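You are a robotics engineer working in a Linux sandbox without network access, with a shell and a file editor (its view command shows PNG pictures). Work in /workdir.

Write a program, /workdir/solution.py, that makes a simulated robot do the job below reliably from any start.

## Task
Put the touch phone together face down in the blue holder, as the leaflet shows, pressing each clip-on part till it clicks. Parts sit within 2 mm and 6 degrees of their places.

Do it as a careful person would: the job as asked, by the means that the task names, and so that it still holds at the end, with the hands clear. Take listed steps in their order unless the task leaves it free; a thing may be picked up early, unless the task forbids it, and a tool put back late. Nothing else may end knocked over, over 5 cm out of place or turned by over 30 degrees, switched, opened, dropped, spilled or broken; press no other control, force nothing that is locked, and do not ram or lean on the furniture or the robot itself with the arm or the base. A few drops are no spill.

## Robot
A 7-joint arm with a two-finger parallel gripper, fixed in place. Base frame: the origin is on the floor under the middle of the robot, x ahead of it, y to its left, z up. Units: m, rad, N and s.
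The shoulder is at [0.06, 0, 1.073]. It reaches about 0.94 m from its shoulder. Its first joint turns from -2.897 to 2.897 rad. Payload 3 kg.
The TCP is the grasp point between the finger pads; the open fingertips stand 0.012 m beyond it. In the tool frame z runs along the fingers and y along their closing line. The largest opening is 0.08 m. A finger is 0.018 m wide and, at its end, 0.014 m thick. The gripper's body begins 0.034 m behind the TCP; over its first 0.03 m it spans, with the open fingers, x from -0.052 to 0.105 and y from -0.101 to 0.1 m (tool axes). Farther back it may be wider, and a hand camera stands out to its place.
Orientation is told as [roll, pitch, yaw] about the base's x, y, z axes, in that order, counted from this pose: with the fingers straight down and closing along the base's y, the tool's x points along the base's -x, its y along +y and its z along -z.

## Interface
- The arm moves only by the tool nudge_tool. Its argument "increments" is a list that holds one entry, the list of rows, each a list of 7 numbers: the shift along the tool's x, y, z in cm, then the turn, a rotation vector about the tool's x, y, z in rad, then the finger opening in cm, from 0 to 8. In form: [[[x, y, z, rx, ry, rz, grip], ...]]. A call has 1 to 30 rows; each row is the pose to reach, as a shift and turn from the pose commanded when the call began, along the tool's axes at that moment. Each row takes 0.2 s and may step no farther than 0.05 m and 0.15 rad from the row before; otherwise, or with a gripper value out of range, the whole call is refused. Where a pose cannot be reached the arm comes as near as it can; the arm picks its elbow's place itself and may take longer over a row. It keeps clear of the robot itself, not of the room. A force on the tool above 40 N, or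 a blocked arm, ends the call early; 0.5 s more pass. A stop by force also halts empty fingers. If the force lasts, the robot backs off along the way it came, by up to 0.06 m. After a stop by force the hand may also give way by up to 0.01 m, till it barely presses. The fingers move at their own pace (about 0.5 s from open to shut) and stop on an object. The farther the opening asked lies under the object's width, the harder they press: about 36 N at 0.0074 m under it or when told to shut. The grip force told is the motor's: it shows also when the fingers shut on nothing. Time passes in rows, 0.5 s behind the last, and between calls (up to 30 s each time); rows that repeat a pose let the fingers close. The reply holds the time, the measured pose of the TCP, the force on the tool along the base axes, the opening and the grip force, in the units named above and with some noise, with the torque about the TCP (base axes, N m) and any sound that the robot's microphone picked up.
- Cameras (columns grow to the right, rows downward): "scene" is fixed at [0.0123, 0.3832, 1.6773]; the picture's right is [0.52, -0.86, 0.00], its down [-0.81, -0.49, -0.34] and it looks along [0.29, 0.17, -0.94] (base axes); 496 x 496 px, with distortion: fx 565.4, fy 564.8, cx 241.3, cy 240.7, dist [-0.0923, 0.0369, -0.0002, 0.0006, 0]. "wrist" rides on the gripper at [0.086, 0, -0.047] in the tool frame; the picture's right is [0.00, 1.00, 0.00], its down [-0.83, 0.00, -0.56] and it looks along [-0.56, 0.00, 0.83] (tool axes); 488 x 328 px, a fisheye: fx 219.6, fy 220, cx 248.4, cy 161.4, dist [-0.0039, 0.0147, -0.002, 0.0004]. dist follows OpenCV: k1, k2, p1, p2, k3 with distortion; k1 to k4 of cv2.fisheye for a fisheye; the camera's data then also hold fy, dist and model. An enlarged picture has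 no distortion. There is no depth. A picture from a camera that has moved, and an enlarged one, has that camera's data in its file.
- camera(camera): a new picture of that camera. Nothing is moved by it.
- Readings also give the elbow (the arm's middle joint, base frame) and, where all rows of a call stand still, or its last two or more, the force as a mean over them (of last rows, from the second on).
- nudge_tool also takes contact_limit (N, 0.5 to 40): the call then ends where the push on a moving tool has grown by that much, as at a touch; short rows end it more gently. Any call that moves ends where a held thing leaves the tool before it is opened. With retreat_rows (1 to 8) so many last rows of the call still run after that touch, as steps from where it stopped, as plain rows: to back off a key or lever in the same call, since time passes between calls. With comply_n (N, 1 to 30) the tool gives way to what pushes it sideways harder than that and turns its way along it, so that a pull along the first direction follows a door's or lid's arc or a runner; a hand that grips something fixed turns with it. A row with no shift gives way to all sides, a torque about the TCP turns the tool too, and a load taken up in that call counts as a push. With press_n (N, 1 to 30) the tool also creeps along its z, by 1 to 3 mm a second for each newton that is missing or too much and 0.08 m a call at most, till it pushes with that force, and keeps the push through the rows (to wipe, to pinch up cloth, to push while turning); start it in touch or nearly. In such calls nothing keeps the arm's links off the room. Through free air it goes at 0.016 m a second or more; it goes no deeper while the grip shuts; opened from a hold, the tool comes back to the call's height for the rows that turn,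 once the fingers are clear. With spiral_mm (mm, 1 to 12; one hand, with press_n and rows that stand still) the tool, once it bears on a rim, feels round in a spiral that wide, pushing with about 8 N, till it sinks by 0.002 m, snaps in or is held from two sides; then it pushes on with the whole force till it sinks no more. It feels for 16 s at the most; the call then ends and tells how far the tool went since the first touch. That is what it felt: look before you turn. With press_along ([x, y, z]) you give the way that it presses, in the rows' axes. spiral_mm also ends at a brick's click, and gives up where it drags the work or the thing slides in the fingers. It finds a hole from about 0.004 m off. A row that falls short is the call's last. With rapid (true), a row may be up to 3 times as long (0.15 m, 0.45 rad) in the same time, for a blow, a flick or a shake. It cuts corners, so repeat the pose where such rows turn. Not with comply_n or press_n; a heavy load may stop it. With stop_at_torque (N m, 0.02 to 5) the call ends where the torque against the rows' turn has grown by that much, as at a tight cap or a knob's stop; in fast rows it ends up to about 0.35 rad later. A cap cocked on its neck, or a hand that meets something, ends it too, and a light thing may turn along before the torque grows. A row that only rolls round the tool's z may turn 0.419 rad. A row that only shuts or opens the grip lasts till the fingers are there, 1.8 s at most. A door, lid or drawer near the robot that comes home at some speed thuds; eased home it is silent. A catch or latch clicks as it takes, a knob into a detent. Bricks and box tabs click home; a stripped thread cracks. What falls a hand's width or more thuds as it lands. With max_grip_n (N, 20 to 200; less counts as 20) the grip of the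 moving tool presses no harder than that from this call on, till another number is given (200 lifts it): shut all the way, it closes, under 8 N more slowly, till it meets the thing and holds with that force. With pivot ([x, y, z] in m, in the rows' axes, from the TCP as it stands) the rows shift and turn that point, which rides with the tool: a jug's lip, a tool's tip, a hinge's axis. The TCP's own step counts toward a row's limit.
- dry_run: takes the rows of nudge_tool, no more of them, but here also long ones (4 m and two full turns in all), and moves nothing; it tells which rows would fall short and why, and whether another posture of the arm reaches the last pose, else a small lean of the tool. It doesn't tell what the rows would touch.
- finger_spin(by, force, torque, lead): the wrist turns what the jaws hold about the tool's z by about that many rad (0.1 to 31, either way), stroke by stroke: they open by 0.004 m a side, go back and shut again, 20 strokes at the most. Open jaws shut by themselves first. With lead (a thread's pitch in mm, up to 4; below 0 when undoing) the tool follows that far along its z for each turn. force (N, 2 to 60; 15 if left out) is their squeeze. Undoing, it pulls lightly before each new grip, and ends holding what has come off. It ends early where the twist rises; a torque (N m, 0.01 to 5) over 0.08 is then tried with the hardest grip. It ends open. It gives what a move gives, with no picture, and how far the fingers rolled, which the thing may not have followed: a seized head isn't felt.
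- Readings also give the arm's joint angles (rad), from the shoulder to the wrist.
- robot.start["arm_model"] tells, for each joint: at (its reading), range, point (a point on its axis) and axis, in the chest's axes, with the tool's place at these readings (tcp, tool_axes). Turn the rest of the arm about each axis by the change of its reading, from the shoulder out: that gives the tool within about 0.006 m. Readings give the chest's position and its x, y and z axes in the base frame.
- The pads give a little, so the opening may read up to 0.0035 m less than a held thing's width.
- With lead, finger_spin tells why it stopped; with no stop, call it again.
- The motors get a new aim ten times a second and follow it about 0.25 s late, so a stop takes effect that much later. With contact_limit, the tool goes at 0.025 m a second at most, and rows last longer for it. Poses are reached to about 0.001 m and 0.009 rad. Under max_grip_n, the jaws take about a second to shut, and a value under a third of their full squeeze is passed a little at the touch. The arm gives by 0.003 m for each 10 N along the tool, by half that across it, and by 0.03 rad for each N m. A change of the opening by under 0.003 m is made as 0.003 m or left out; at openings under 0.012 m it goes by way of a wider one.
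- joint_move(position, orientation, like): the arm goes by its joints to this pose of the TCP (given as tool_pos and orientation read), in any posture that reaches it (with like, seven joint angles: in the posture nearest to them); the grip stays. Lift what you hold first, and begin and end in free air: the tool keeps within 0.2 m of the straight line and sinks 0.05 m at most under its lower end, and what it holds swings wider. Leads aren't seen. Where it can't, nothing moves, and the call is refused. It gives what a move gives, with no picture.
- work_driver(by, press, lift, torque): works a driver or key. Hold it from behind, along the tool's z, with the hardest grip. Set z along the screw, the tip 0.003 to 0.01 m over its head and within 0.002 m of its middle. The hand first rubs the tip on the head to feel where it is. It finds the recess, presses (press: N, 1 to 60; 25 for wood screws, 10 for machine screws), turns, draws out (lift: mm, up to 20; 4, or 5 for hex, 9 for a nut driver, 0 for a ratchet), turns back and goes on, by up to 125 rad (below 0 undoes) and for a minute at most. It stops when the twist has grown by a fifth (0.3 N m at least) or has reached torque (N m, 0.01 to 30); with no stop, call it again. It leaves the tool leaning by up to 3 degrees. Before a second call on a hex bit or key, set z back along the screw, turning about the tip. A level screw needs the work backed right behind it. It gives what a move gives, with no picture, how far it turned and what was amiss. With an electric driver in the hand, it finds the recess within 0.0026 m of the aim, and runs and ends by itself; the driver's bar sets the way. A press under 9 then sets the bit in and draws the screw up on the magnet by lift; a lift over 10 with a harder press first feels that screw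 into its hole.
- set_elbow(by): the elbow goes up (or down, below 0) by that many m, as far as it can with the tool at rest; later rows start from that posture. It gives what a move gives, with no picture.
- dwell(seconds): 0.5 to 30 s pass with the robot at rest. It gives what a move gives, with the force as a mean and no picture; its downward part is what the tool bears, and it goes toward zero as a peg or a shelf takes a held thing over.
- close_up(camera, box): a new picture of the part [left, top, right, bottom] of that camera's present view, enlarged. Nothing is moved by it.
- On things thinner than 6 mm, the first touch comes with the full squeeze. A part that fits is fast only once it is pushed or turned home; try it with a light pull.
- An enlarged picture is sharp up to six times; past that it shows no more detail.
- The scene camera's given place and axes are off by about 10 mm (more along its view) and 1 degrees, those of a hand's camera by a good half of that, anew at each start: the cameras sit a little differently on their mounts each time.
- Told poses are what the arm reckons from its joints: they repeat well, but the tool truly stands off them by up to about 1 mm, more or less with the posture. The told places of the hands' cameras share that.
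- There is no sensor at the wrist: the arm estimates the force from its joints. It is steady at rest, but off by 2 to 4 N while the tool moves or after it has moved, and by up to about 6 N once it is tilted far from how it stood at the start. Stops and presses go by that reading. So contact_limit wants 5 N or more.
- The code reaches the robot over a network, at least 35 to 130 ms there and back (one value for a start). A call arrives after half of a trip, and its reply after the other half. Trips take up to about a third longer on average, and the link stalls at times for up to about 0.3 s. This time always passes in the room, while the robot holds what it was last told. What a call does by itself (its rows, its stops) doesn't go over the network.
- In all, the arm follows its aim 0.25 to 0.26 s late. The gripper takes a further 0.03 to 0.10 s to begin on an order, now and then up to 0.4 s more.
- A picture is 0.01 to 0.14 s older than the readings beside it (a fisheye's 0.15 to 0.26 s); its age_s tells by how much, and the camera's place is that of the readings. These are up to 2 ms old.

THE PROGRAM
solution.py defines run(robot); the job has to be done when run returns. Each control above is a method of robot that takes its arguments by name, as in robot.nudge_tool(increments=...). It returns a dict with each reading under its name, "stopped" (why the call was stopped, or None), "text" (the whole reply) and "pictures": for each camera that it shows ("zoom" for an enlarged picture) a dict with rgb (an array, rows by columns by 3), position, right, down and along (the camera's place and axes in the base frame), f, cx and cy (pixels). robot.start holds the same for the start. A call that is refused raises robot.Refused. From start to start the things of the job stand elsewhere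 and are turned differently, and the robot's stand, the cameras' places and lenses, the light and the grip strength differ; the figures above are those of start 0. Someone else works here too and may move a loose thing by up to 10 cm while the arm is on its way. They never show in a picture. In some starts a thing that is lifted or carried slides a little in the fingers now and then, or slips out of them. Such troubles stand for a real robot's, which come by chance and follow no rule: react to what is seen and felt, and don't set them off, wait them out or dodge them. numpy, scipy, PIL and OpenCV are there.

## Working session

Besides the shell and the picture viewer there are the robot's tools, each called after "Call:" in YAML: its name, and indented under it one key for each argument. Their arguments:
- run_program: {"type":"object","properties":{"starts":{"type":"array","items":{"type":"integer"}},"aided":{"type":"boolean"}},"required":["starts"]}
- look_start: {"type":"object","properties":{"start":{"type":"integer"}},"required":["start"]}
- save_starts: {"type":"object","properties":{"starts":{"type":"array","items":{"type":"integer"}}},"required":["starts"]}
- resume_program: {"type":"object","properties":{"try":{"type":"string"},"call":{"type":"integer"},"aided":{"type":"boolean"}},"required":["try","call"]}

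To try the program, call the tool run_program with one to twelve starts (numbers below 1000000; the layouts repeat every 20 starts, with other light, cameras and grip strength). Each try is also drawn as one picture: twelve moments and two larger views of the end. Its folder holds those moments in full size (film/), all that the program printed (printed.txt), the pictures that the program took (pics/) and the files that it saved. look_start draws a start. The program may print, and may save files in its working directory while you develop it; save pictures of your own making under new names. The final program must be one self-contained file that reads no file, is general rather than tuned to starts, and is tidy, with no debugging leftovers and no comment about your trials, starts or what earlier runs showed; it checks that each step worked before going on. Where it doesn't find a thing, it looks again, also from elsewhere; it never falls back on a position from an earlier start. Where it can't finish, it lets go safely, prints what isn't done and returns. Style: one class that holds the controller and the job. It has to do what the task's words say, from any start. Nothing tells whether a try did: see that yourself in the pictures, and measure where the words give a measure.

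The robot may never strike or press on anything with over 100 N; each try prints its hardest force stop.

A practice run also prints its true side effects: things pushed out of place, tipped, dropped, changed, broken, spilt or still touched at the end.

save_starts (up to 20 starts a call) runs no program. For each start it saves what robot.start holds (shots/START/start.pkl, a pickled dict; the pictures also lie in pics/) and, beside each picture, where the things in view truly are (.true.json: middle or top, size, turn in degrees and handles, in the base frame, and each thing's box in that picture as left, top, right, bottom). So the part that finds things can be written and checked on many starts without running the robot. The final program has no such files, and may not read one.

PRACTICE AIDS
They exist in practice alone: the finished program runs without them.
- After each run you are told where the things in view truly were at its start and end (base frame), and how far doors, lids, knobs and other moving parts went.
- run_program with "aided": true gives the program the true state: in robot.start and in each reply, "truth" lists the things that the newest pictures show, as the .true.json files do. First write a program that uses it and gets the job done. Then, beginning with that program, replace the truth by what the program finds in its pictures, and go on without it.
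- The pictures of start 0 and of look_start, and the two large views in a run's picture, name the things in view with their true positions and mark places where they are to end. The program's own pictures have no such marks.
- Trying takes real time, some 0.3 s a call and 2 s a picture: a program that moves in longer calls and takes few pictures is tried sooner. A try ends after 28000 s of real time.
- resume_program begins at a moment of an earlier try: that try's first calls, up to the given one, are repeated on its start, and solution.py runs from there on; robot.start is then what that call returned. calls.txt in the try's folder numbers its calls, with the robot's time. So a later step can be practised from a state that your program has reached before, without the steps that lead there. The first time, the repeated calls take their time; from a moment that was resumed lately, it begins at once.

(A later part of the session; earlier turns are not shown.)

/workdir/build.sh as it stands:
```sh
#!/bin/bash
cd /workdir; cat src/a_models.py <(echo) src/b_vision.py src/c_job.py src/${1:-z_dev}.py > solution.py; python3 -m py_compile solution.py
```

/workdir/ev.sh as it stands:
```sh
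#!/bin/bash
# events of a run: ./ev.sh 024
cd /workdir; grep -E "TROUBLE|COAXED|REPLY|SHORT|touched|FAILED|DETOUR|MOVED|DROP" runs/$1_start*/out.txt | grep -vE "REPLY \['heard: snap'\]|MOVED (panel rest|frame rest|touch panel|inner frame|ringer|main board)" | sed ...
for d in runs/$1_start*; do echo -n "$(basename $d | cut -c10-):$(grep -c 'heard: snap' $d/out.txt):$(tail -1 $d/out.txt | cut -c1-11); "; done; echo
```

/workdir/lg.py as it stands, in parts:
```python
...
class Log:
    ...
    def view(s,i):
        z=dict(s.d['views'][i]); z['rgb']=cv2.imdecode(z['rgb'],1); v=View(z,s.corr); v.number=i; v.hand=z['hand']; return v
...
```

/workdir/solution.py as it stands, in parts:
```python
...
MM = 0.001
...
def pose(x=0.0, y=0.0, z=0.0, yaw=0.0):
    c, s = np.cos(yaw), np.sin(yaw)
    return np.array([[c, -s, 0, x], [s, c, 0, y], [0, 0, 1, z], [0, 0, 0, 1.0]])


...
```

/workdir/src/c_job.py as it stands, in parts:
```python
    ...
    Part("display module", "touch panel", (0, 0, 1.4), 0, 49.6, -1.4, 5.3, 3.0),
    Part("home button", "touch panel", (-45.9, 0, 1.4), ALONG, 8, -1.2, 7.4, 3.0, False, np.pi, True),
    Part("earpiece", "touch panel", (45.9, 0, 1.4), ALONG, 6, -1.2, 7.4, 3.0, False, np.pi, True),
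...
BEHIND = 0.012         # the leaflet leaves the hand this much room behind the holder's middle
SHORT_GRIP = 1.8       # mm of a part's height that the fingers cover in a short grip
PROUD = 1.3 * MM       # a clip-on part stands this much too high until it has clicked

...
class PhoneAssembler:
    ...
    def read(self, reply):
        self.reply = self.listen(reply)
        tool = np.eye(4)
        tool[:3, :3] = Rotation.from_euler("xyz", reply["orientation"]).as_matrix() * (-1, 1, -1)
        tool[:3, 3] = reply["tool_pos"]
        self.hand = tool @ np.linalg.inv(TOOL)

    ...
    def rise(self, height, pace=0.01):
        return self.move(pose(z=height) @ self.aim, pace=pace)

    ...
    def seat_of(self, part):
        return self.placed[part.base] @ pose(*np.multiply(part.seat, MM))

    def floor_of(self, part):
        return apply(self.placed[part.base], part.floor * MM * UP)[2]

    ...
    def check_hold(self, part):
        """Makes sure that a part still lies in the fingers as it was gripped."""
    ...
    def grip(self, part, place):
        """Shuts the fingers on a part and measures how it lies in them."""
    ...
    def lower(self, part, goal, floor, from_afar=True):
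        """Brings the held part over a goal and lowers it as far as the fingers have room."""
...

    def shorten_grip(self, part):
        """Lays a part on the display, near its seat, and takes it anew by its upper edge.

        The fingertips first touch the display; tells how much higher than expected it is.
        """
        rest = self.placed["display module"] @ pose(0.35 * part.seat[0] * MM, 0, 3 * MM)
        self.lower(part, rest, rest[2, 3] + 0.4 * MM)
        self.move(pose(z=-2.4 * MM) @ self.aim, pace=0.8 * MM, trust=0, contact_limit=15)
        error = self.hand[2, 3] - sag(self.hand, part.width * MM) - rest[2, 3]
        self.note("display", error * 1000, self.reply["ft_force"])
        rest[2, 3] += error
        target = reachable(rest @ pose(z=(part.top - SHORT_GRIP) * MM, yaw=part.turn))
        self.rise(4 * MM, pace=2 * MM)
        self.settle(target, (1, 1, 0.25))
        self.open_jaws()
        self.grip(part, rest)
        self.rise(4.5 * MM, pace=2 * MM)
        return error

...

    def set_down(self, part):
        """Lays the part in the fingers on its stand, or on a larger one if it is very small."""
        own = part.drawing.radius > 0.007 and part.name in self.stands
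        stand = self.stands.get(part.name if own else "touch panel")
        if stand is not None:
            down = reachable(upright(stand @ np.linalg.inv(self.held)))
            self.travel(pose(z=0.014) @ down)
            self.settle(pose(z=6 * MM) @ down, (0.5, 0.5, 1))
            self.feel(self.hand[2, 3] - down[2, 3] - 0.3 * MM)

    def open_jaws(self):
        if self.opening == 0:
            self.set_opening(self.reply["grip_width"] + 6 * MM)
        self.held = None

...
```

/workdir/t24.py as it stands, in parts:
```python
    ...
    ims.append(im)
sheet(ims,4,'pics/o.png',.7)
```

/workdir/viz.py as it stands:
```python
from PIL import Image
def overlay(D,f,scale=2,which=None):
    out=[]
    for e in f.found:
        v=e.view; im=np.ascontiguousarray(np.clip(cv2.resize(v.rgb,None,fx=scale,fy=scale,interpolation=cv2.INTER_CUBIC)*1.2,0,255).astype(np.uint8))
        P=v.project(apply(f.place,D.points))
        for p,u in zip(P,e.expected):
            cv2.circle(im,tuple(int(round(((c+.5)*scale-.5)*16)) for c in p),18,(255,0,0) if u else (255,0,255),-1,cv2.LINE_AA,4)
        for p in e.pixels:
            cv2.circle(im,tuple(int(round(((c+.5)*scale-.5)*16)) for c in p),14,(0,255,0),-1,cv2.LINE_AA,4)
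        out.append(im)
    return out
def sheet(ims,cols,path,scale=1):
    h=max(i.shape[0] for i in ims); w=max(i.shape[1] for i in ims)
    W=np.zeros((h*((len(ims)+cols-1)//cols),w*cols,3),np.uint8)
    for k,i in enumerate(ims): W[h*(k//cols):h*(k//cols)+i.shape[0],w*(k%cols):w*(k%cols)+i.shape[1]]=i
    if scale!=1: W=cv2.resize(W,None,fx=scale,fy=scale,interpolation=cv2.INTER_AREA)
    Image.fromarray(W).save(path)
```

Call:
run_program:
  starts: [29,38,32,33,34,36]
  aided: true

```text
start 29: the program ran to its end; ended at 322 s after 200 calls; force stops 0; side effects: none; picture: runs/030_start29/film.png
truly, at the start (base frame, m): touch panel middle [0.097, 0.73, 0.76], turned -45.0 degrees; white display module middle [0.156, 0.79, 0.757], turned -45.0 degrees; earpiece middle [0.157, 0.609, 0.757], turned -44.0 degrees; home button middle [0.192, 0.576, 0.757], turned -44.0 degrees; main board middle [0.213, 0.846, 0.757], turned -45.0 degrees; ringer middle [0.187, 0.641, 0.758], turned -44.0 degrees; coin motor middle [0.222, 0.607, 0.758], turned -44.0 degrees; shield can middle [0.226, 0.542, 0.757], turned -44.0 degrees; square camera middle [0.261, 0.509, 0.76], turned -44.0 degrees; inner frame middle [0.367, 0.46, 0.759], turned -45.0 degrees; yellow sim card middle [0.257, 0.574, 0.756], turned -44.0 degrees; memory card middle [0.291, 0.541, 0.756], turned -44.0 degrees; teal battery middle [0.426, 0.52, 0.758], turned -45.0 degrees; rose gold cover middle [0.484, 0.578, 0.759], turned -45.0 degrees; small parts rest middle [0.224, 0.575, 0.748], turned -44.0 degrees; frame rest middle [0.426, 0.52, 0.75], turned -45.0 degrees
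truly, at the end (base frame, m): touch panel middle [0.315, 0.697, 0.762], turned -45.0 degrees; white display module middle [0.315, 0.697, 0.761], turned -45.0 degrees; earpiece middle [0.348, 0.664, 0.761], turned -45.0 degrees; home button middle [0.283, 0.73, 0.761], turned -45.0 degrees; main board middle [0.215, 0.846, 0.757], turned -45.0 degrees; ringer middle [0.187, 0.64, 0.758], turned -44.0 degrees; coin motor middle [0.222, 0.607, 0.758], turned -44.0 degrees; shield can middle [0.226, 0.542, 0.757], turned -44.0 degrees; square camera middle [0.261, 0.509, 0.76], turned -44.0 degrees; inner frame middle [0.367, 0.46, 0.759], turned -45.0 degrees; yellow sim card middle [0.257, 0.574, 0.756], turned -44.0 degrees; memory card middle [0.291, 0.541, 0.756], turned -44.0 degrees; teal battery middle [0.426, 0.52, 0.758], turned -45.0 degrees; rose gold cover middle [0.484, 0.578, 0.759], turned -45.0 degrees; small parts rest middle [0.224, 0.575, 0.748], turned -44.0 degrees; panel rest middle [0.158, 0.79, 0.748], turned -45.0 degrees

start 38: the program ran to its end; ended at 351 s after 214 calls; force stops 0; side effects: none; picture: runs/030_start38/film.png
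truly, at the start (base frame, m): touch panel middle [0.168, 0.73, 0.76], turned -45.0 degrees; white display module middle [0.227, 0.79, 0.757], turned -45.0 degrees; earpiece middle [0.23, 0.643, 0.757], turned -45.0 degrees; home button middle [0.264, 0.609, 0.757], turned -45.0 degrees; main board middle [0.284, 0.846, 0.757], turned -45.0 degrees; ringer middle [0.261, 0.674, 0.758], turned -45.0 degrees; shield can middle [0.298, 0.575, 0.757], turned -45.0 degrees; square camera middle [0.332, 0.541, 0.76], turned -45.0 degrees; inner frame middle [0.42, 0.459, 0.759], turned -43.0 degrees; yellow sim card middle [0.329, 0.606, 0.756], turned -45.0 degrees; memory card middle [0.363, 0.572, 0.756], turned -45.0 degrees; teal battery middle [0.478, 0.52, 0.758], turned -43.0 degrees; rose gold cover middle [0.534, 0.58, 0.759], turned -43.0 degrees
truly, at the end (base frame, m): touch panel middle [0.386, 0.697, 0.762], turned -45.0 degrees; white display module middle [0.386, 0.696, 0.761], turned -45.0 degrees; earpiece middle [0.418, 0.664, 0.761], turned -45.0 degrees; home button middle [0.354, 0.73, 0.761], turned -45.0 degrees; main board middle [0.285, 0.847, 0.757], turned -45.0 degrees; ringer middle [0.261, 0.674, 0.758], turned -45.0 degrees; coin motor middle [0.295, 0.64, 0.758], turned -45.0 degrees; shield can middle [0.298, 0.575, 0.757], turned -45.0 degrees; square camera middle [0.332, 0.541, 0.76], turned -45.0 degrees; inner frame middle [0.42, 0.459, 0.759], turned -43.0 degrees; yellow sim card middle [0.329, 0.606, 0.756], turned -45.0 degrees; memory card middle [0.363, 0.572, 0.756], turned -45.0 degrees; teal battery middle [0.478, 0.52, 0.758], turned -43.0 degrees; rose gold cover middle [0.534, 0.58, 0.759], turned -43.0 degrees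; small parts rest middle [0.296, 0.607, 0.748], turned -45.0 degrees; panel rest middle [0.228, 0.79, 0.748], turned -45.0 degrees

start 32: the program ran to its end; ended at 336 s after 208 calls; force stops 0; side effects: none; picture: runs/030_start32/film.png
truly, at the start (base frame, m): touch panel middle [0.097, 0.73, 0.76], turned -45.0 degrees; white display module middle [0.156, 0.79, 0.757], turned -45.0 degrees; earpiece middle [0.159, 0.643, 0.757], turned -45.0 degrees; home button middle [0.193, 0.609, 0.757], turned -45.0 degrees; main board middle [0.213, 0.846, 0.757], turned -45.0 degrees; ringer middle [0.19, 0.674, 0.758], turned -45.0 degrees; coin motor middle [0.224, 0.64, 0.758], turned -45.0 degrees; shield can middle [0.227, 0.575, 0.757], turned -45.0 degrees; square camera middle [0.261, 0.541, 0.76], turned -45.0 degrees; inner frame middle [0.349, 0.479, 0.759], turned -45.0 degrees; yellow sim card middle [0.258, 0.606, 0.756], turned -45.0 degrees; memory card middle [0.292, 0.572, 0.756], turned -45.0 degrees; teal battery middle [0.408, 0.538, 0.758], turned -45.0 degrees; rose gold cover middle [0.466, 0.596, 0.759], turned -45.0 degrees; small parts rest middle [0.226, 0.607, 0.748], turned -45.0 degrees; frame rest middle [0.408, 0.538, 0.75], turned -45.0 degrees
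truly, at the end (base frame, m): touch panel middle [0.315, 0.697, 0.762], turned -45.0 degrees; white display module middle [0.315, 0.696, 0.761], turned -45.0 degrees; earpiece middle [0.348, 0.664, 0.761], turned -45.0 degrees; home button middle [0.283, 0.729, 0.761], turned -45.0 degrees; main board middle [0.213, 0.846, 0.757], turned -45.0 degrees; ringer middle [0.19, 0.674, 0.758], turned -45.0 degrees; coin motor middle [0.224, 0.64, 0.758], turned -45.0 degrees; shield can middle [0.227, 0.575, 0.757], turned -45.0 degrees; square camera middle [0.261, 0.541, 0.76], turned -45.0 degrees; inner frame middle [0.349, 0.479, 0.759], turned -45.0 degrees; yellow sim card middle [0.258, 0.606, 0.756], turned -45.0 degrees; memory card middle [0.292, 0.572, 0.756], turned -45.0 degrees; teal battery middle [0.408, 0.538, 0.758], turned -45.0 degrees; rose gold cover middle [0.466, 0.596, 0.759], turned -45.0 degrees; small parts rest middle [0.226, 0.607, 0.748], turned -45.0 degrees; panel rest middle [0.157, 0.789, 0.748], turned -45.0 degrees

start 33: the program ran to its end; ended at 314 s after 189 calls; force stops 1, the hardest at 40 N; side effects: none; picture: runs/030_start33/film.png
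truly, at the start (base frame, m): touch panel middle [0.062, 0.695, 0.76], turned -45.0 degrees; white display module middle [0.121, 0.754, 0.757], turned -45.0 degrees; earpiece middle [0.141, 0.609, 0.757], turned -43.0 degrees; home button middle [0.176, 0.576, 0.757], turned -43.0 degrees; main board middle [0.177, 0.811, 0.757], turned -45.0 degrees; ringer middle [0.172, 0.641, 0.758], turned -43.0 degrees; coin motor middle [0.207, 0.608, 0.758], turned -43.0 degrees; shield can middle [0.211, 0.543, 0.757], turned -43.0 degrees; square camera middle [0.246, 0.51, 0.76], turned -43.0 degrees; inner frame middle [0.321, 0.412, 0.759], turned -43.0 degrees; yellow sim card middle [0.241, 0.575, 0.756], turned -43.0 degrees; memory card middle [0.276, 0.542, 0.756], turned -43.0 degrees; teal battery middle [0.378, 0.474, 0.758], turned -43.0 degrees; rose gold cover middle [0.434, 0.534, 0.759], turned -43.0 degrees; frame rest middle [0.378, 0.474, 0.75], turned -43.0 degrees; green charging lead middle [0.489, 0.298, 0.742]
truly, at the end (base frame, m): touch panel middle [0.28, 0.662, 0.762], turned -45.0 degrees; white display module middle [0.28, 0.661, 0.761], turned -45.0 degrees; earpiece middle [0.312, 0.629, 0.761], turned -45.0 degrees; home button middle [0.247, 0.695, 0.761], turned -45.0 degrees; main board middle [0.177, 0.811, 0.757], turned -45.0 degrees; ringer middle [0.172, 0.641, 0.758], turned -43.0 degrees; coin motor middle [0.206, 0.608, 0.758], turned -43.0 degrees; shield can middle [0.211, 0.543, 0.757], turned -43.0 degrees; square camera middle [0.246, 0.51, 0.76], turned -43.0 degrees; inner frame middle [0.321, 0.412, 0.759], turned -43.0 degrees; yellow sim card middle [0.241, 0.575, 0.756], turned -43.0 degrees; memory card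 middle [0.276, 0.542, 0.756], turned -43.0 degrees; teal battery middle [0.378, 0.474, 0.758], turned -43.0 degrees; rose gold cover middle [0.434, 0.534, 0.759], turned -43.0 degrees; small parts rest middle [0.209, 0.576, 0.748], turned -43.0 degrees; panel rest middle [0.121, 0.754, 0.748], turned -45.0 degrees

start 34: the program ran to its end; ended at 332 s after 213 calls; force stops 0; side effects: none; picture: runs/030_start34/film.png
truly, at the start (base frame, m): touch panel middle [0.168, 0.73, 0.76], turned -45.0 degrees; white display module middle [0.227, 0.79, 0.757], turned -45.0 degrees; earpiece middle [0.228, 0.627, 0.757], turned -45.0 degrees; home button middle [0.262, 0.594, 0.757], turned -45.0 degrees; main board middle [0.284, 0.846, 0.757], turned -45.0 degrees; ringer middle [0.259, 0.659, 0.758], turned -45.0 degrees; shield can middle [0.297, 0.56, 0.757], turned -45.0 degrees; square camera middle [0.331, 0.526, 0.76], turned -45.0 degrees; inner frame middle [0.426, 0.457, 0.759], turned -49.0 degrees; yellow sim card middle [0.328, 0.591, 0.756], turned -45.0 degrees; memory card middle [0.362, 0.557, 0.756], turned -45.0 degrees; teal battery middle [0.49, 0.512, 0.758], turned -49.0 degrees; rose gold cover middle [0.552, 0.565, 0.759], turned -49.0 degrees; small parts rest middle [0.295, 0.592, 0.748], turned -45.0 degrees
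truly, at the end (base frame, m): touch panel middle [0.386, 0.697, 0.762], turned -45.0 degrees; white display module middle [0.386, 0.697, 0.761], turned -45.0 degrees; earpiece middle [0.419, 0.664, 0.761], turned -45.0 degrees; home button middle [0.354, 0.73, 0.761], turned -45.0 degrees; main board middle [0.284, 0.847, 0.757], turned -45.0 degrees; ringer middle [0.259, 0.659, 0.758], turned -45.0 degrees; coin motor middle [0.293, 0.625, 0.758], turned -45.0 degrees; shield can middle [0.297, 0.56, 0.757], turned -45.0 degrees; square camera middle [0.331, 0.526, 0.76], turned -45.0 degrees; inner frame middle [0.426, 0.457, 0.759], turned -49.0 degrees; yellow sim card middle [0.328, 0.591, 0.756], turned -45.0 degrees; memory card middle [0.362, 0.557, 0.756], turned -45.0 degrees; teal battery middle [0.49, 0.512, 0.758], turned -49.0 degrees; rose gold cover middle [0.552, 0.565, 0.759], turned -49.0 degrees; small parts rest middle [0.295, 0.592, 0.748], turned -45.0 degrees; panel rest middle [0.228, 0.79, 0.748], turned -45.0 degrees

start 36: the program ran to its end; ended at 265 s after 169 calls; force stops 0; side effects: none; picture: runs/030_start36/film.png
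truly, at the start (base frame, m): touch panel middle [0.132, 0.624, 0.76], turned -45.0 degrees; white display module middle [0.192, 0.684, 0.757], turned -45.0 degrees; earpiece middle [0.194, 0.537, 0.757], turned -45.0 degrees; home button middle [0.228, 0.503, 0.757], turned -45.0 degrees; main board middle [0.248, 0.74, 0.757], turned -45.0 degrees; ringer middle [0.226, 0.568, 0.758], turned -45.0 degrees; coin motor middle [0.26, 0.534, 0.758], turned -45.0 degrees; shield can middle [0.262, 0.469, 0.757], turned -45.0 degrees; square camera middle [0.296, 0.435, 0.76], turned -45.0 degrees; inner frame middle [0.379, 0.348, 0.759], turned -44.0 degrees; yellow sim card middle [0.293, 0.5, 0.756], turned -45.0 degrees; memory card middle [0.327, 0.466, 0.756], turned -45.0 degrees; teal battery middle [0.437, 0.408, 0.758], turned -44.0 degrees; rose gold cover middle [0.494, 0.467, 0.759], turned -44.0 degrees; frame rest middle [0.437, 0.408, 0.75], turned -44.0 degrees; small parts rest middle [0.261, 0.501, 0.748], turned -45.0 degrees
truly, at the end (base frame, m): touch panel middle [0.351, 0.591, 0.762], turned -45.0 degrees; white display module middle [0.351, 0.591, 0.761], turned -45.0 degrees; earpiece middle [0.383, 0.559, 0.761], turned -44.0 degrees; home button middle [0.319, 0.623, 0.761], turned -45.0 degrees; main board middle [0.248, 0.74, 0.757], turned -45.0 degrees; ringer middle [0.226, 0.568, 0.758], turned -45.0 degrees; coin motor middle [0.26, 0.534, 0.758], turned -45.0 degrees; shield can middle [0.262, 0.469, 0.757], turned -45.0 degrees; square camera middle [0.296, 0.435, 0.76], turned -45.0 degrees; inner frame middle [0.379, 0.348, 0.759], turned -44.0 degrees; yellow sim card middle [0.293, 0.5, 0.756], turned -45.0 degrees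; memory card middle [0.327, 0.466, 0.756], turned -45.0 degrees; teal battery middle [0.437, 0.408, 0.758], turned -44.0 degrees; rose gold cover middle [0.494, 0.467, 0.759], turned -44.0 degrees; small parts rest middle [0.261, 0.501, 0.748], turned -45.0 degrees; panel rest middle [0.192, 0.684, 0.748], turned -45.0 degrees
```

```bash
cd /workdir; ./ev.sh 030; grep -E " display -?[0-9]|(seated|lowered) (home|ear)" runs/030_start*/out.txt | sed 's/runs.030_start//; s/.out.txt//' | cut -c1-120
```

```text
33:c124 REPLY ['stopped in row 4: the force on the tool passed its limit at ']
33:c143 COAXED home button [ 0.1   0.52  1.46  1.    3.   -0.39] [1.0, 0.9, 5.7]
29:0:c200 DONE; 32:0:c208 DONE; 33:0:c189 DONE; 34:0:c213 DONE; 36:0:c169 DONE; 38:0:c214 DONE; 
29:c137 lowered home button False [0.23 0.14 1.57 3.92 4.42 3.04] 0.17 [-1.6, -0.8, 1.3]
29:c138 display -1.01 [-1.1, -0.6, 2.3]
29:c148 lowered home button False [-0.16 -0.11  4.68 -0.07  0.58 -2.47] 0.78 [-1.4, -0.1, 2.7]
29:c154 seated home button [ -0.63   0.09  -0.24 -11.06 -10.67   0.94] -0.11
29:c172 lowered earpiece False [ 0.22 -0.08  0.89 -0.02  6.19 -0.1 ] -0.72 [0.0, -0.5, -0.6]
29:c173 display -0.76 [-0.4, -1.5, 2.9]
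29:c182 lowered earpiece False [-0.13  0.    4.03  4.92 -0.79 -1.2 ] 0.17 [-0.9, -0.6, 1.7]
29:c188 seated earpiece [ 0.51 -0.07 -0.31  3.94  1.65  1.46] -0.28
32:c143 lowered home button False [-0.25  0.37  1.91 -2.08  0.2   1.4 ] 0.0748 [0.3, -0.2, -1.0]
32:c144 display -0.95 [0.3, 0.5, 1.4]
32:c154 lowered home button False [-0.21 -0.14  4.59  1.86  3.76 -0.5 ] 0.51 [0.8, 0.4, 0.2]
32:c160 seated home button [ 0.05  0.11 -0.39  2.99  4.45 -0.77] -0.35
32:c180 lowered earpiece False [-0.35 -0.13  1.64  1.97 -4.82  0.39] 0.11 [1.0, 0.2, -0.4]
32:c181 display -0.70 [0.9, 1.0, 1.4]
32:c190 lowered earpiece False [-0.1   0.38  4.53  4.    3.09 -1.61] 0.20 [-0.3, -0.2, 0.5]
32:c196 seated earpiece [ 0.65 -0.3   0.61 18.2  -9.48  0.16] 0.77
33:c123 lowered home button False [-0.38 -0.17  2.11  1.96 -4.    1.36] 0.37 [1.2, 0.1, 1.4]
33:c124 display -0.52 [1.8, -0.7, 2.9]
33:c134 lowered home button False [-0.26  0.04  4.22 -4.24 -3.98  3.4 ] 0.0935 [1.4, -0.6, 2.3]
33:c140 seated home button [   0.43    0.51    0.22  -21.76 -113.17  117.45] 0.86
33:c148 seated home button [-0.31  0.39 -0.73  7.05  7.05  3.62] -0.65
33:c171 lowered earpiece False [ 0.23 -0.05  1.8   2.03 -1.14  1.69] 0.29 [1.8, 0.6, 0.5]
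33:c172 display -0.52 [1.7, 0.6, 2.7]
33:c181 lowered earpiece False [-0.09 -0.03  4.57  0.03  0.94 -2.62] 0.43 [1.2, 0.6, 0.1]
33:c187 seated earpiece [-0.07  0.48 -0.26 -9.05 -2.77 -0.52] -0.19
34:c148 lowered home button False [ 0.01 -0.22  1.6  -5.19 -2.17  1.03] 0.0707 [-1.0, -0.9, -1.5]
34:c149 display -0.57 [-0.8, -0.4, 1.1]
34:c158 lowered home button False [-0.45  0.16  4.36 -0.11  3.11  1.77] 0.37 [-0.8, -2.3, -0.9]
34:c166 seated home button [  0.17   0.47   0.28  -4.68 -14.25   1.39] 0.38
34:c186 lowered earpiece False [0.12 0.04 1.08 1.87 0.96 1.73] -0.59 [1.8, -1.5, 1.7]
34:c187 display -0.60 [1.6, -2.5, 4.5]
34:c195 lowered earpiece False [ 0.07  0.21  4.6   2.   -1.01  2.42] 0.19 [0.8, -0.4, -3.0]
34:c201 seated earpiece [  0.51   0.56   0.34 -10.08  -2.52   0.55] 0.42
36:c114 lowered home button False [-0.04 -0.36  1.64 -1.86  1.97  4.69] 0.28 [-0.1, 0.0, 0.6]
36:c115 display -0.93 [-0.2, -1.2, 4.9]
36:c125 lowered home button False [ 0.16 -0.    4.12 -1.92 -1.22  3.32] 0.40 [0.3, -0.6, 2.2]
36:c131 seated home button [ 0.12 -0.03 -0.12 -4.14 -5.02  7.28] -0.0699
36:c150 lowered earpiece False [ 0.17 -0.01  1.53 -4.82 -0.94 -7.6 ] -0.0923 [-0.1, 0.5, -0.9]
36:c151 display -0.83 [-0.2, 0.9, 1.3]
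36:c161 lowered earpiece False [-0.36  0.04  4.7   2.07 -2.59 -1.65] 0.45 [-0.6, -0.5, 0.1]
36:c167 seated earpiece [ 0.   -0.09 -0.02 -6.41 -6.96 23.98] 0.0398
38:c147 lowered home button False [ 0.17 -0.16  1.75 -4.82 -0.8  -2.78] 0.0854 [-1.7, 0.0, 0.2]
38:c148 display -0.87 [-1.4, -1.0, 3.1]
38:c159 lowered home button False [-0.44 -0.27  4.41 -0.07 -2.61  0.69] 0.23 [-1.2, -1.1, 1.2]
38:c165 seated home button [ -0.08   0.23  -0.28   8.3  -17.51  -2.72] -0.15
38:c183 lowered earpiece False [-0.12 -0.09  1.8   0.01 -0.65 -0.87] 0.17 [-1.1, -1.5, -0.2]
38:c184 display -0.82 [-0.5, -1.3, 1.8]
38:c196 lowered earpiece False [-0.03  0.18  4.35  4.03 -2.17 -0.56] 0.22 [-1.7, -1.2, -1.5]
38:c202 seated earpiece [  0.08  -0.3   -0.14 -12.78  -3.99   0.41] -0.0406
```

```bash
cd /workdir && grep -E "^c12[2-6] " runs/030_start33/replies.txt | cut -c1-900; echo; grep -h "passed its limit" runs/0[12]*/replies.txt | cut -c1-420 | head; grep -B3 -A2 "passed its limit" runs/02[45]*/out.txt | cut -c1-160
```

```text
c122 nudge_tool 7 [ 0.01 -0.02  0.   -0.   -0.    0.    0.  ] {'contact_limit': 7} STOP= None | clock: 196.9 | tool_pos: [0.2682, 0.6737, 0.7783] | orientation: [-0.002, -0.002, 0.796] | ft_force: [1.2, 0.3, 1.7] | mean force: [1.13, 0.17, 1.64] | ft_torque: [0.05, -0.15, 0.03] | grip_width: 0.007 | grip_force: 25.7 | joint angles: [1.251, 0.878, 0.023, 1.518, -0.031, 0.745, 0.494] | joints allow a turn about the tool's z of: [1.92, -4.538]
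c123 nudge_tool 7 [ 0.   0.   0.3 -0.   0.  -0.   0. ] {'contact_limit': 6} STOP= None | clock: 198.9 | tool_pos: [0.2683, 0.6738, 0.7757] | orientation: [-0.002, -0.002, 0.796] | ft_force: [1.2, 0.1, 1.4] | mean force: [1.28, 0.1, 1.45] | ft_torque: [-0.05, -0.02, 0.04] | grip_width: 0.007 | grip_force: 26.0 | joint angles: [1.251, 0.883, 0.023, 1.515, -0.031, 0.742, 0.494] | joints allow a turn about the tool's z of: [1.92, -4.538]
c124 nudge_tool 5 [ 0.    0.    0.24 -0.    0.   -0.    0.  ] {'contact_limit': 15} STOP= stopped in row 4: the force on the tool passed its limit at 40 N (the readings are from after the stop); the commanded pose is now the measured one | clock: 200.2 | tool_pos: [0.2687, 0.674, 0.7744] | orientation: [-0.002, -0.002, 0.796] | ft_force: [1.8, -0.7, 2.9] | ft_torque: [0.14, -0.02, -0.05] | grip_width: 0.007 | grip_force: 25.9 | joint angles: [1.251, 0.887, 0.024, 1.513, -0.031, 0.742, 0.494] | joints allow a turn about the tool's z of: [1.92, -4.538] | stops so far: 1, the hardest at 40 N | stopped in row 4: the force on the tool passed its limit at 40 N (the readings are from after the stop); the commanded pose is now the measured one
c125 nudge_tool 5 [-0.  -0.  -0.4 -0.   0.  -0.   0. ] {} STOP= None | clock: 201.9 | tool_pos: [0.2683, 0.6739, 0.7782] | orientation: [-0.002, -0.002, 0.796] | ft_force: [1.5, -0.2, 0.5] | mean force: [1.54, -0.27, 0.54] | ft_torque: [-0.03, -0.06, 0.1] | grip_width: 0.007 | grip_force: 25.9 | joint angles: [1.251, 0.88, 0.024, 1.517, -0.031, 0.745, 0.494] | joints allow a turn about the tool's z of: [1.92, -4.538] | stops so far: 1, the hardest at 40 N
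c126 nudge_tool 4 [ 0.06 -0.02  0.26 -0.    0.    0.    0.  ] {'contact_limit': 7} STOP= None | clock: 203.3 | tool_pos: [0.2685, 0.6737, 0.7759] | orientation: [-0.002, -0.002, 0.796] | ft_force: [1.3, -0.4, 0.8] | mean force: [1.28, -0.35, 0.76] | ft_torque: [-0.11, -0.06, 0.13] | grip_width: 0.007 | grip_force: 25.4 | joint angles: [1.251, 0.885, 0.024, 1.515, -0.031, 0.742, 0.494] | joints allow a turn about the tool's z of: [1.92, -4.538] | stops so far: 1, the hardest at 40 N

c410 nudge_tool 6 [ 0.  -0.  -0.6 -0.   0.   0.   0. ] {} STOP= stopped in row 3: the force on the tool passed its limit at 40 N (the readings are from after the stop); the commanded pose is now the measured one | clock: 571.9 | tool_pos: [0.3354, 0.5106, 0.7699] | orientation: [-0.004, 0.0, 2.461] | ft_force: [-1.5, 0.8, -1.2] | ft_torque: [-0.13, -0.2, -0.01] | grip_width: 0.009 | grip_force: 0.0 | joint angles: [0
c427 nudge_tool 6 [0. 0. 0. 0. 0. 0. 0.] {'max_grip_n': 20} STOP= stopped in row 2: the force on the tool passed its limit at 51 N (the readings are from after the stop); the commanded pose is now the measured one | clock: 602.5 | tool_pos: [0.3322, 0.506, 0.7697] | orientation: [0.0, 0.004, 2.398] | ft_force: [-2.3, 0.1, 1.6] | mean force: [-1.09, -1.66, 4.98] | ft_torque: [0.04, -0.19, -0.06] | grip_width: 0.0122 |
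c276 nudge_tool 5 [ 0.02  0.05  0.3  -0.   -0.    0.    0.  ] {} STOP= stopped in row 5: the force on the tool passed its limit at 40 N (the readings are from after the stop); the commanded pose is now the measured one | clock: 433.7 | tool_pos: [0.7164, 0.1726, 0.7777] | orientation: [-0.01, 0.0, 1.565] | ft_force: [-0.3, -1.8, 4.0] | mean force: [-3.57, -3.32, 22.95] | ft_torque: [0.21, -0.04, -0.16] | grip_width: 
c248 nudge_tool 5 [ 0.02  0.04  0.3   0.    0.   -0.    0.  ] {} STOP= stopped in row 2: the force on the tool passed its limit at 40 N (the readings are from after the stop); the commanded pose is now the measured one | clock: 382.8 | tool_pos: [0.4235, 0.5305, 0.783] | orientation: [-0.005, -0.003, 2.358] | ft_force: [-0.7, 0.3, 1.4] | ft_torque: [-0.06, -0.07, -0.02] | grip_width: 0.0 | grip_force: 0.1 | joint ang
runs/024_start1/out.txt-c273 press shield can 0.22 [-2.9 -0.7  9.6] False
runs/024_start1/out.txt-c274 press shield can -0.0775 [-4.4 -1.5 15.1] False
runs/024_start1/out.txt-c275 press shield can -0.0771 [-4.2 -1.4 19.6] False
runs/024_start1/out.txt:c276 REPLY ['heard: snap', 'stopped in row 5: the force on the tool passed its limit at ']
runs/024_start1/out.txt-c276 press shield can -0.48 [-2.   0.   4.1] True
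runs/024_start1/out.txt-c277 ===== inner frame
--
runs/025_start35/out.txt-c245 press camera 0.61 [ 0.6 -0.5  5.2] False
runs/025_start35/out.txt-c246 press camera 0.21 [ 0.5 -1.3 10.7] False
runs/025_start35/out.txt-c247 press camera 0.21 [-1.2 -3.8 15.4] False
runs/025_start35/out.txt:c248 REPLY ['heard: snap', 'stopped in row 2: the force on the tool passed its limit at ']
runs/025_start35/out.txt-c248 press camera -0.19 [ 0.7 -0.1  0.5] True
runs/025_start35/out.txt-c249 ===== shield can
```

```bash
cd /workdir && grep -E "(gripped|held) (home|ear)" runs/030_start{29,32,34,36}/out.txt | sed 's/runs.030_start//; s/.out.txt//' | cut -c1-110
```

```text
29:c130 gripped home button 0.0070 21.00 [-1.8, 0.0, -0.5] [0.03 0.   0.95]
29:c131 held home button 0.0070 [ 0.08  0.11 -0.   -6.59  0.05 -0.01] q=1.00 w=1.00 fit#14 v51
29:c143 gripped home button 0.0070 30.30 [-0.5, -1.3, 0.1] [ 0.16  0.   -1.12]
29:c144 held home button 0.0070 [ 0.09  0.03 -0.01 -6.42  0.09 -0.1 ] q=0.86 w=0.33 fit#15 v53
29:c165 gripped earpiece 0.0050 22.50 [0.1, -0.4, 0.4] [0.43 0.   1.19]
29:c166 held earpiece 0.0050 [ 0.08 -0.08 -0.02 -4.81  0.02 -1.17] q=1.00 w=1.00 fit#19 v60
29:c178 gripped earpiece 0.0050 23.10 [-0.7, 0.1, 0.2] [ 0.28  0.   -1.38]
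29:c179 held earpiece 0.0050 [ 0.09 -0.22 -0.01 -0.79  0.08 -0.18] q=1.00 w=1.00 fit#20 v62
32:c133 gripped home button 0.0068 36.60 [0.4, 0.7, -1.3] [0.17 0.   1.41]
32:c134 held home button 0.0068 [ 0.15  0.04 -0.01 -5.79  0.07  0.04] q=0.91 w=0.56 fit#14 v52
32:c149 gripped home button 0.0071 17.40 [0.9, 1.1, 0.0] [ 0.15  0.   -1.07]
32:c150 held home button 0.0071 [ 0.16  0.61  0.04 -8.24  0.14 -0.02] q=1.00 w=1.00 fit#15 v54
32:c172 gripped earpiece 0.0050 23.20 [0.1, 1.1, -0.6] [-0.07  0.    1.1 ]
32:c173 held earpiece 0.0050 [ 0.12  0.14  0.02 -0.82  0.03 -0.98] q=1.00 w=1.00 fit#19 v61
32:c185 gripped earpiece 0.0050 22.90 [0.5, 0.5, -0.2] [-0.22  0.   -1.01]
32:c186 held earpiece 0.0050 [ 0.12  0.23  0.03 -1.9   0.   -0.44] q=1.00 w=1.00 fit#20 v63
34:c141 gripped home button 0.0069 25.80 [0.9, -0.4, -0.1] [-0.05  0.    1.07]
34:c142 held home button 0.0069 [ 0.17  0.13  0.   -6.17  0.19 -0.1 ] q=0.93 w=0.67 fit#14 v53
34:c154 gripped home button 0.0069 24.30 [1.7, -0.7, -0.8] [-0.27  0.   -1.39]
34:c155 held home button 0.0069 [ 0.14 -0.58 -0.07 -1.89  0.1   0.01] q=0.82 w=0.11 fit#15 v55
34:c178 gripped earpiece 0.0051 22.20 [0.0, -1.4, -0.7] [-0.22  0.    1.2 ]
34:c179 held earpiece 0.0051 [ 0.16  0.32  0.06 -0.04  0.13  0.6 ] q=1.00 w=1.00 fit#19 v63
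34:c191 gripped earpiece 0.0051 22.10 [0.3, -1.9, -0.3] [-0.29  0.   -1.02]
34:c192 held earpiece 0.0051 [ 0.13 -0.05  0.   -3.01 -0.01  0.  ] q=0.97 w=0.86 fit#20 v65
36:c107 gripped home button 0.0070 26.80 [1.4, -0.6, -0.2] [0.37 0.   0.94]
36:c108 held home button 0.0070 [-0.2  -0.07 -0.02 -7.03 -0.18  0.18] q=0.93 w=0.67 fit#12 v43
36:c120 gripped home button 0.0070 23.50 [-0.2, 0.1, 0.0] [-0.4   0.   -1.46]
36:c121 held home button 0.0070 [-0.21  0.56  0.04 -8.22 -0.11 -0.  ] q=1.00 w=1.00 fit#13 v45
36:c142 gripped earpiece 0.0051 21.00 [-1.3, 0.0, 0.0] [0.51 0.   1.2 ]
36:c143 held earpiece 0.0051 [-0.15  0.13 -0.   -2.96 -0.16  1.91] q=1.00 w=1.00 fit#17 v52
36:c155 gripped earpiece 0.0051 20.60 [-0.2, 1.0, 1.3] [ 0.22  0.   -0.96]
36:c156 held earpiece 0.0051 [-0.17  0.29  0.03  0.42 -0.07  0.83] q=1.00 w=1.00 fit#18 v54
```

```bash
cd /workdir && python3 - <<'E'
s=open('src/c_job.py').read()
a=s.index('    def shorten_grip(self'); b=s.index('    def set_down(self')
s=s[:a]+'''    def shorten_grip(self, part):
        """Lays a part on the display, near its seat, and takes it anew by its upper edge."""
        rest = self.placed[part.base] @ pose(0.35 * part.seat[0] * MM, 0, DISPLAY_TOP)
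        self.lower(part, rest, rest[2, 3] + part.top * MM - SHORT_GRIP)
        self.open_jaws()
        self.grip(part, rest)
        self.rise(4.5 * MM, pace=2 * MM)

    def put(self, part):
        """Carries a part to its seat."""
        if part.sunken:
            self.shorten_grip(part)
        seat = self.seat_of(part) @ pose(z=PROUD * part.clips)
        self.lower(part, seat, self.floor_of(part), from_afar=not part.sunken)
        if not (self.clicked or part.sunken):
            self.check_hold(part)

'''+s[b:]
s=s.replace('''SHORT_GRIP = 1.8       # mm of a part's height that the fingers cover in a short grip
''','''SHORT_GRIP = 1.9 * MM  # so much of a part's height the fingers cover in a short grip
DISPLAY_TOP = 3.7 * MM  # over the touch panel's underside
''').replace('-1.2, 7.4, 3.0, False','-1.2, 6.8, 3.0, False')
open('src/c_job.py','w').write(s)
E
cp src/c_job.py src/c_job_v6.bak; sed -i 's|^LAST = .*|LAST = None|' src/z_dev.py && ./build.sh && grep -n "^RESUME\|^LAST" solution.py; grep -n "memory" runs/024_start13/out.txt runs/025_start26/out.txt | cut -c1-150
```

```text
1238:RESUME = None
1239:LAST = None
runs/024_start13/out.txt:301:c368 ===== memory card
runs/024_start13/out.txt:309:c378 match memory card 0.77 [  0.45   0.83  -0.07   0.     0.07 -72.21] q=0.87 w=0.69 fit#45 v127
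runs/024_start13/out.txt:311:c381 gripped memory card 0.0101 21.40 [-0.2, 0.4, -0.7] [0.38 0.   2.9 ]
runs/024_start13/out.txt:313:c382 held memory card 0.0101 [ 0.3  -0.29 -0.03  0.05 -0.82  0.1 ] q=1.00 w=1.00 fit#46 v130
runs/024_start13/out.txt:315:c386 hold memory card 0.0000 v131
runs/024_start13/out.txt:317:c388 lowered memory card False [ 0.21  0.24  3.7   0.05 -0.82  0.51] 0.22 [0.7, 0.2, -0.2]
runs/024_start13/out.txt:319:c389 hold memory card 0.0000 v132
runs/024_start13/out.txt:322:c395 match memory card 0.72 [  1.01   0.41   2.94  35.59 -63.35   0.45] q=0.64 w=0.03 fit#47 v133
runs/024_start13/out.txt:323:c395 match memory card 0.65 [  0.79   0.37   4.31 383.28 130.81 -15.9 ] q=0.86 w=0.69 fit#48 v133
runs/024_start13/out.txt:324:c395 seated memory card [  0.79   0.37   4.31 383.28 130.81 -15.9 ] 7.14
runs/024_start13/out.txt:326:c398 COAXED memory card [-0.06  0.08  0.37  0.    7.   -0.59] [0.6, 0.3, -0.6]
runs/024_start13/out.txt:329:c403 match memory card 0.73 [  0.59   0.28   2.44  27.58 -67.47   3.07] q=0.63 w=0.16 fit#49 v135
runs/024_start13/out.txt:330:c403 match memory card 0.63 [  -1.83    0.31    1.06   37.17 -530.05   -8.05] q=0.76 w=0.57 fit#50 v135
runs/024_start13/out.txt:331:c403 seated memory card [  -1.83    0.31    1.06   37.17 -530.05   -8.05] 4.87
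runs/024_start13/out.txt:334:c407 COAXED memory card [-0.33  0.05  0.09 -3.   -0.    2.41] [0.6, 0.9, -1.3]
runs/024_start13/out.txt:337:c412 match memory card 0.72 [  0.9    0.26   2.52  26.83 -66.13   1.95] q=0.62 w=0.05 fit#51 v137
runs/024_start13/out.txt:338:c412 match memory card 0.65 [  0.71   0.24   4.04 381.71 126.15 -15.37] q=0.84 w=0.69 fit#52 v137
runs/024_start13/out.txt:339:c412 seated memory card [  0.71   0.24   4.04 381.71 126.15 -15.37] 6.83
runs/024_start13/out.txt:341:c415 COAXED memory card [ 0.26  0.54 -0.35  4.   -2.    0.42] [0.2, -0.4, 0.1]
runs/024_start13/out.txt:344:c420 match memory card 0.74 [  0.81   0.24   2.37   6.   -10.45  -2.18] q=0.75 w=0.51 fit#53 v139
runs/024_start13/out.txt:345:c420 seated memory card [  0.81   0.24   2.37   6.   -10.45  -2.18] 2.48
runs/024_start13/out.txt:348:c423 press memory card -0.57 [ 0.2 -2.1  1.7] True
runs/025_start26/out.txt:322:c405 ===== memory card
runs/025_start26/out.txt:329:c413 match memory card 0.80 [ 0.07 -0.34  0.04 -0.01  0.08  6.82] q=0.90 w=0.75 fit#49 v136
runs/025_start26/out.txt:332:c417 gripped memory card 0.0101 19.20 [-1.3, 0.5, -0.4] [-0.43  0.    2.74]
runs/025_start26/out.txt:334:c418 held memory card 0.0101 [-0.08 -0.23  0.01  0.3   0.34 -0.49] q=0.96 w=0.95 fit#50 v138
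runs/025_start26/out.txt:336:c422 hold memory card 0.0000 v139
runs/025_start26/out.txt:338:c424 lowered memory card False [ 0.28 -0.02  2.94  2.3  -2.66 -1.69] -0.41 [-0.2, -0.4, 0.0]
runs/025_start26/out.txt:340:c425 hold memory card 0.0000 v140
runs/025_start26/out.txt:343:c431 match memory card 0.74 [  0.55   0.56   2.13  -8.33 -72.49  10.65] q=0.72 w=0.35 fit#51 v141
runs/025_start26/out.txt:344:c431 match memory card 0.65 [   0.66    0.3     1.64 -146.7   171.07   20.78] q=0.94 w=0.93 fit#52 v141
runs/025_start26/out.txt:345:c431 seated memory card [   0.66    0.3     1.64 -146.7   171.07   20.78] 3.57
runs/025_start26/out.txt:347:c434 COAXED memory card [ 0.01  0.33 -0.09 -2.   -2.    0.8 ] [-1.6, 1.2, 0.0]
runs/025_start26/out.txt:350:c439 match memory card 0.72 [ 0.76 -0.07  1.68  8.05 -2.67 -7.56] q=0.96 w=0.90 fit#53 v143
runs/025_start26/out.txt:351:c439 seated memory card [ 0.76 -0.07  1.68  8.05 -2.67 -7.56] 1.74
runs/025_start26/out.txt:354:c442 press memory card -0.20 [-1.  -1.4  4.2] True
```

```bash
cd /workdir && python3 - <<'E'
exec(open('lg.py').read())
ims=[]
for r,vs in (('24:13',(133,134,139,140)),('25:26',(141,142,143,144))):
    G=Log(r)
    for a in vs:
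        i=np.ascontiguousarray(G.view(a).rgb.astype(np.uint8)); cv2.putText(i,r+' %d'%a,(4,16),0,.55,(255,255,0),1); ims.append(i)
sheet(ims,4,'pics/o.png',.8)
E
grep -hE "seated (memory|sim)" runs/02[45]_start*/out.txt | cut -c1-100 | sort -k3,3 | awk '{$1="";print}' | head -60
```

```text
 seated memory card [-0.41 -0.14 1.03 7.67 0.1 6.79] 1.08
 seated memory card [ 0.12 -0.03 0.92 4.82 10.02 2.99] 1.02
 seated memory card [ -0.44 -0.16 1.19 5.7 -41.87 -5.71] 1.53
 seated memory card [ 0.03 -0.1 0.98 3.32 -0.91 -0.72] 1.00
 seated memory card [ 0.79 0.37 4.31 383.28 130.81 -15.9 ] 7.14
 seated memory card [ 0.08 0.06 0.9 3.43 6.82 -2.02] 0.97
 seated memory card [ 0.36 -0.05 1.29 -7.61 45.5 1.73] 1.67
 seated memory card [ 0.61 -0.24 1.38 3.53 26.85 1.04] 1.60
 seated memory card [ -1.83 0.31 1.06 37.17 -530.05 -8.05] 4.87
 seated memory card [ 0.57 -0.06 1.26 4.36 23.98 0.71] 1.46
 seated memory card [ 0.42 0.23 1.55 15.33 14. -2.49] 1.73
 seated memory card [ 0.71 0.24 4.04 381.71 126.15 -15.37] 6.83
 seated memory card [ 0.23 -0.07 1.15 -1.42 51.65 3.33] 1.54
 seated memory card [ 0.14 0.01 1.05 7.6 -7.09 -1.5 ] 1.14
 seated memory card [-0.4 0.03 0.77 10.95 -5.99 -4.33] 0.87
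 seated memory card [ -0.13 -0.01 1.21 2.94 -13.9 -1.93] 1.33
 seated memory card [ 0.48 -0.07 1.18 -9.9 41.51 7.79] 1.53
 seated memory card [ -0.1 0.38 1.04 14.7 -33.26 0.36] 1.35
 seated memory card [ 0.63 0.08 1.54 -6.29 32.96 3.7 ] 1.81
 seated memory card [ 0.81 0.24 2.37 6. -10.45 -2.18] 2.48
 seated memory card [ 0.28 -0.16 1.27 5.65 -20.61 -2.76] 1.45
 seated memory card [ 0.68 0.02 1.47 13.73 27.81 1.45] 1.74
 seated memory card [-0.26 -0.11 0.71 11.37 8.05 6.03] 0.82
 seated memory card [ 0.66 0.3 1.64 -146.7 171.07 20.78] 3.57
 seated memory card [ 0.45 -0.03 1.17 -0.18 37.05 3.13] 1.45
 seated memory card [ 0.76 -0.07 1.68 8.05 -2.67 -7.56] 1.74
 seated sim card [-0.03 0.26 1.58 -3.25 -4.57 7.4 ] 1.65
 seated sim card [ 0.08 -0.09 1.24 15.02 12.97 3.17] 1.52
 seated sim card [-0.51 -0. 1.3 6.97 4.27 0.11] 1.41
 seated sim card [-0.39 -0.32 1.04 9.73 3.44 6.29] 1.18
 seated sim card [-0.13 0.01 0.91 18.21 16.03 4.52] 1.24
 seated sim card [ 0. 0.11 1.32 20.49 19.05 -2.77] 1.70
 seated sim card [-0.47 0.03 1.01 9.8 10.87 -8. ] 1.21
 seated sim card [-0.06 0.05 1.25 3.22 -2.94 -1.98] 1.30
 seated sim card [ 0.07 -0.1 1.32 3.47 0.88 1.51] 1.37
 seated sim card [ -0.44 -0.14 1.22 10.88 0.42 -21.34] 1.36
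 seated sim card [ 0.1 0.08 1.4 -5.06 -9.58 11.47] 1.53
 seated sim card [-0.08 0.02 1.17 4.78 2.78 3.16] 1.25
 seated sim card [-0.15 -0.14 1.4 14.26 2.19 -3.38] 1.59
 seated sim card [-0.27 0. 1.45 2.93 -7.98 1.06] 1.53
 seated sim card [-0.08 -0.23 1.5 19.21 6.41 -2.71] 1.78
 seated sim card [ 0.17 -0.04 1.35 4.37 3.24 4.42] 1.43
 seated sim card [-0.09 -0.14 1.44 5.48 2.72 -1.52] 1.52
 seated sim card [ 0.12 0.43 1.1 11.66 9.59 -5.69] 1.31
 seated sim card [-0.54 -0.24 1.14 6.06 1.61 0.67] 1.23
 seated sim card [ 0.39 -0.48 1.27 20.3 9.13 7.08] 1.58
 seated sim card [ 0.6 0.03 1.09 21.73 16.83 -3.58] 1.47
 seated sim card [ 0.16 -0.2 1.16 20.79 17.8 -4.7 ] 1.53
```

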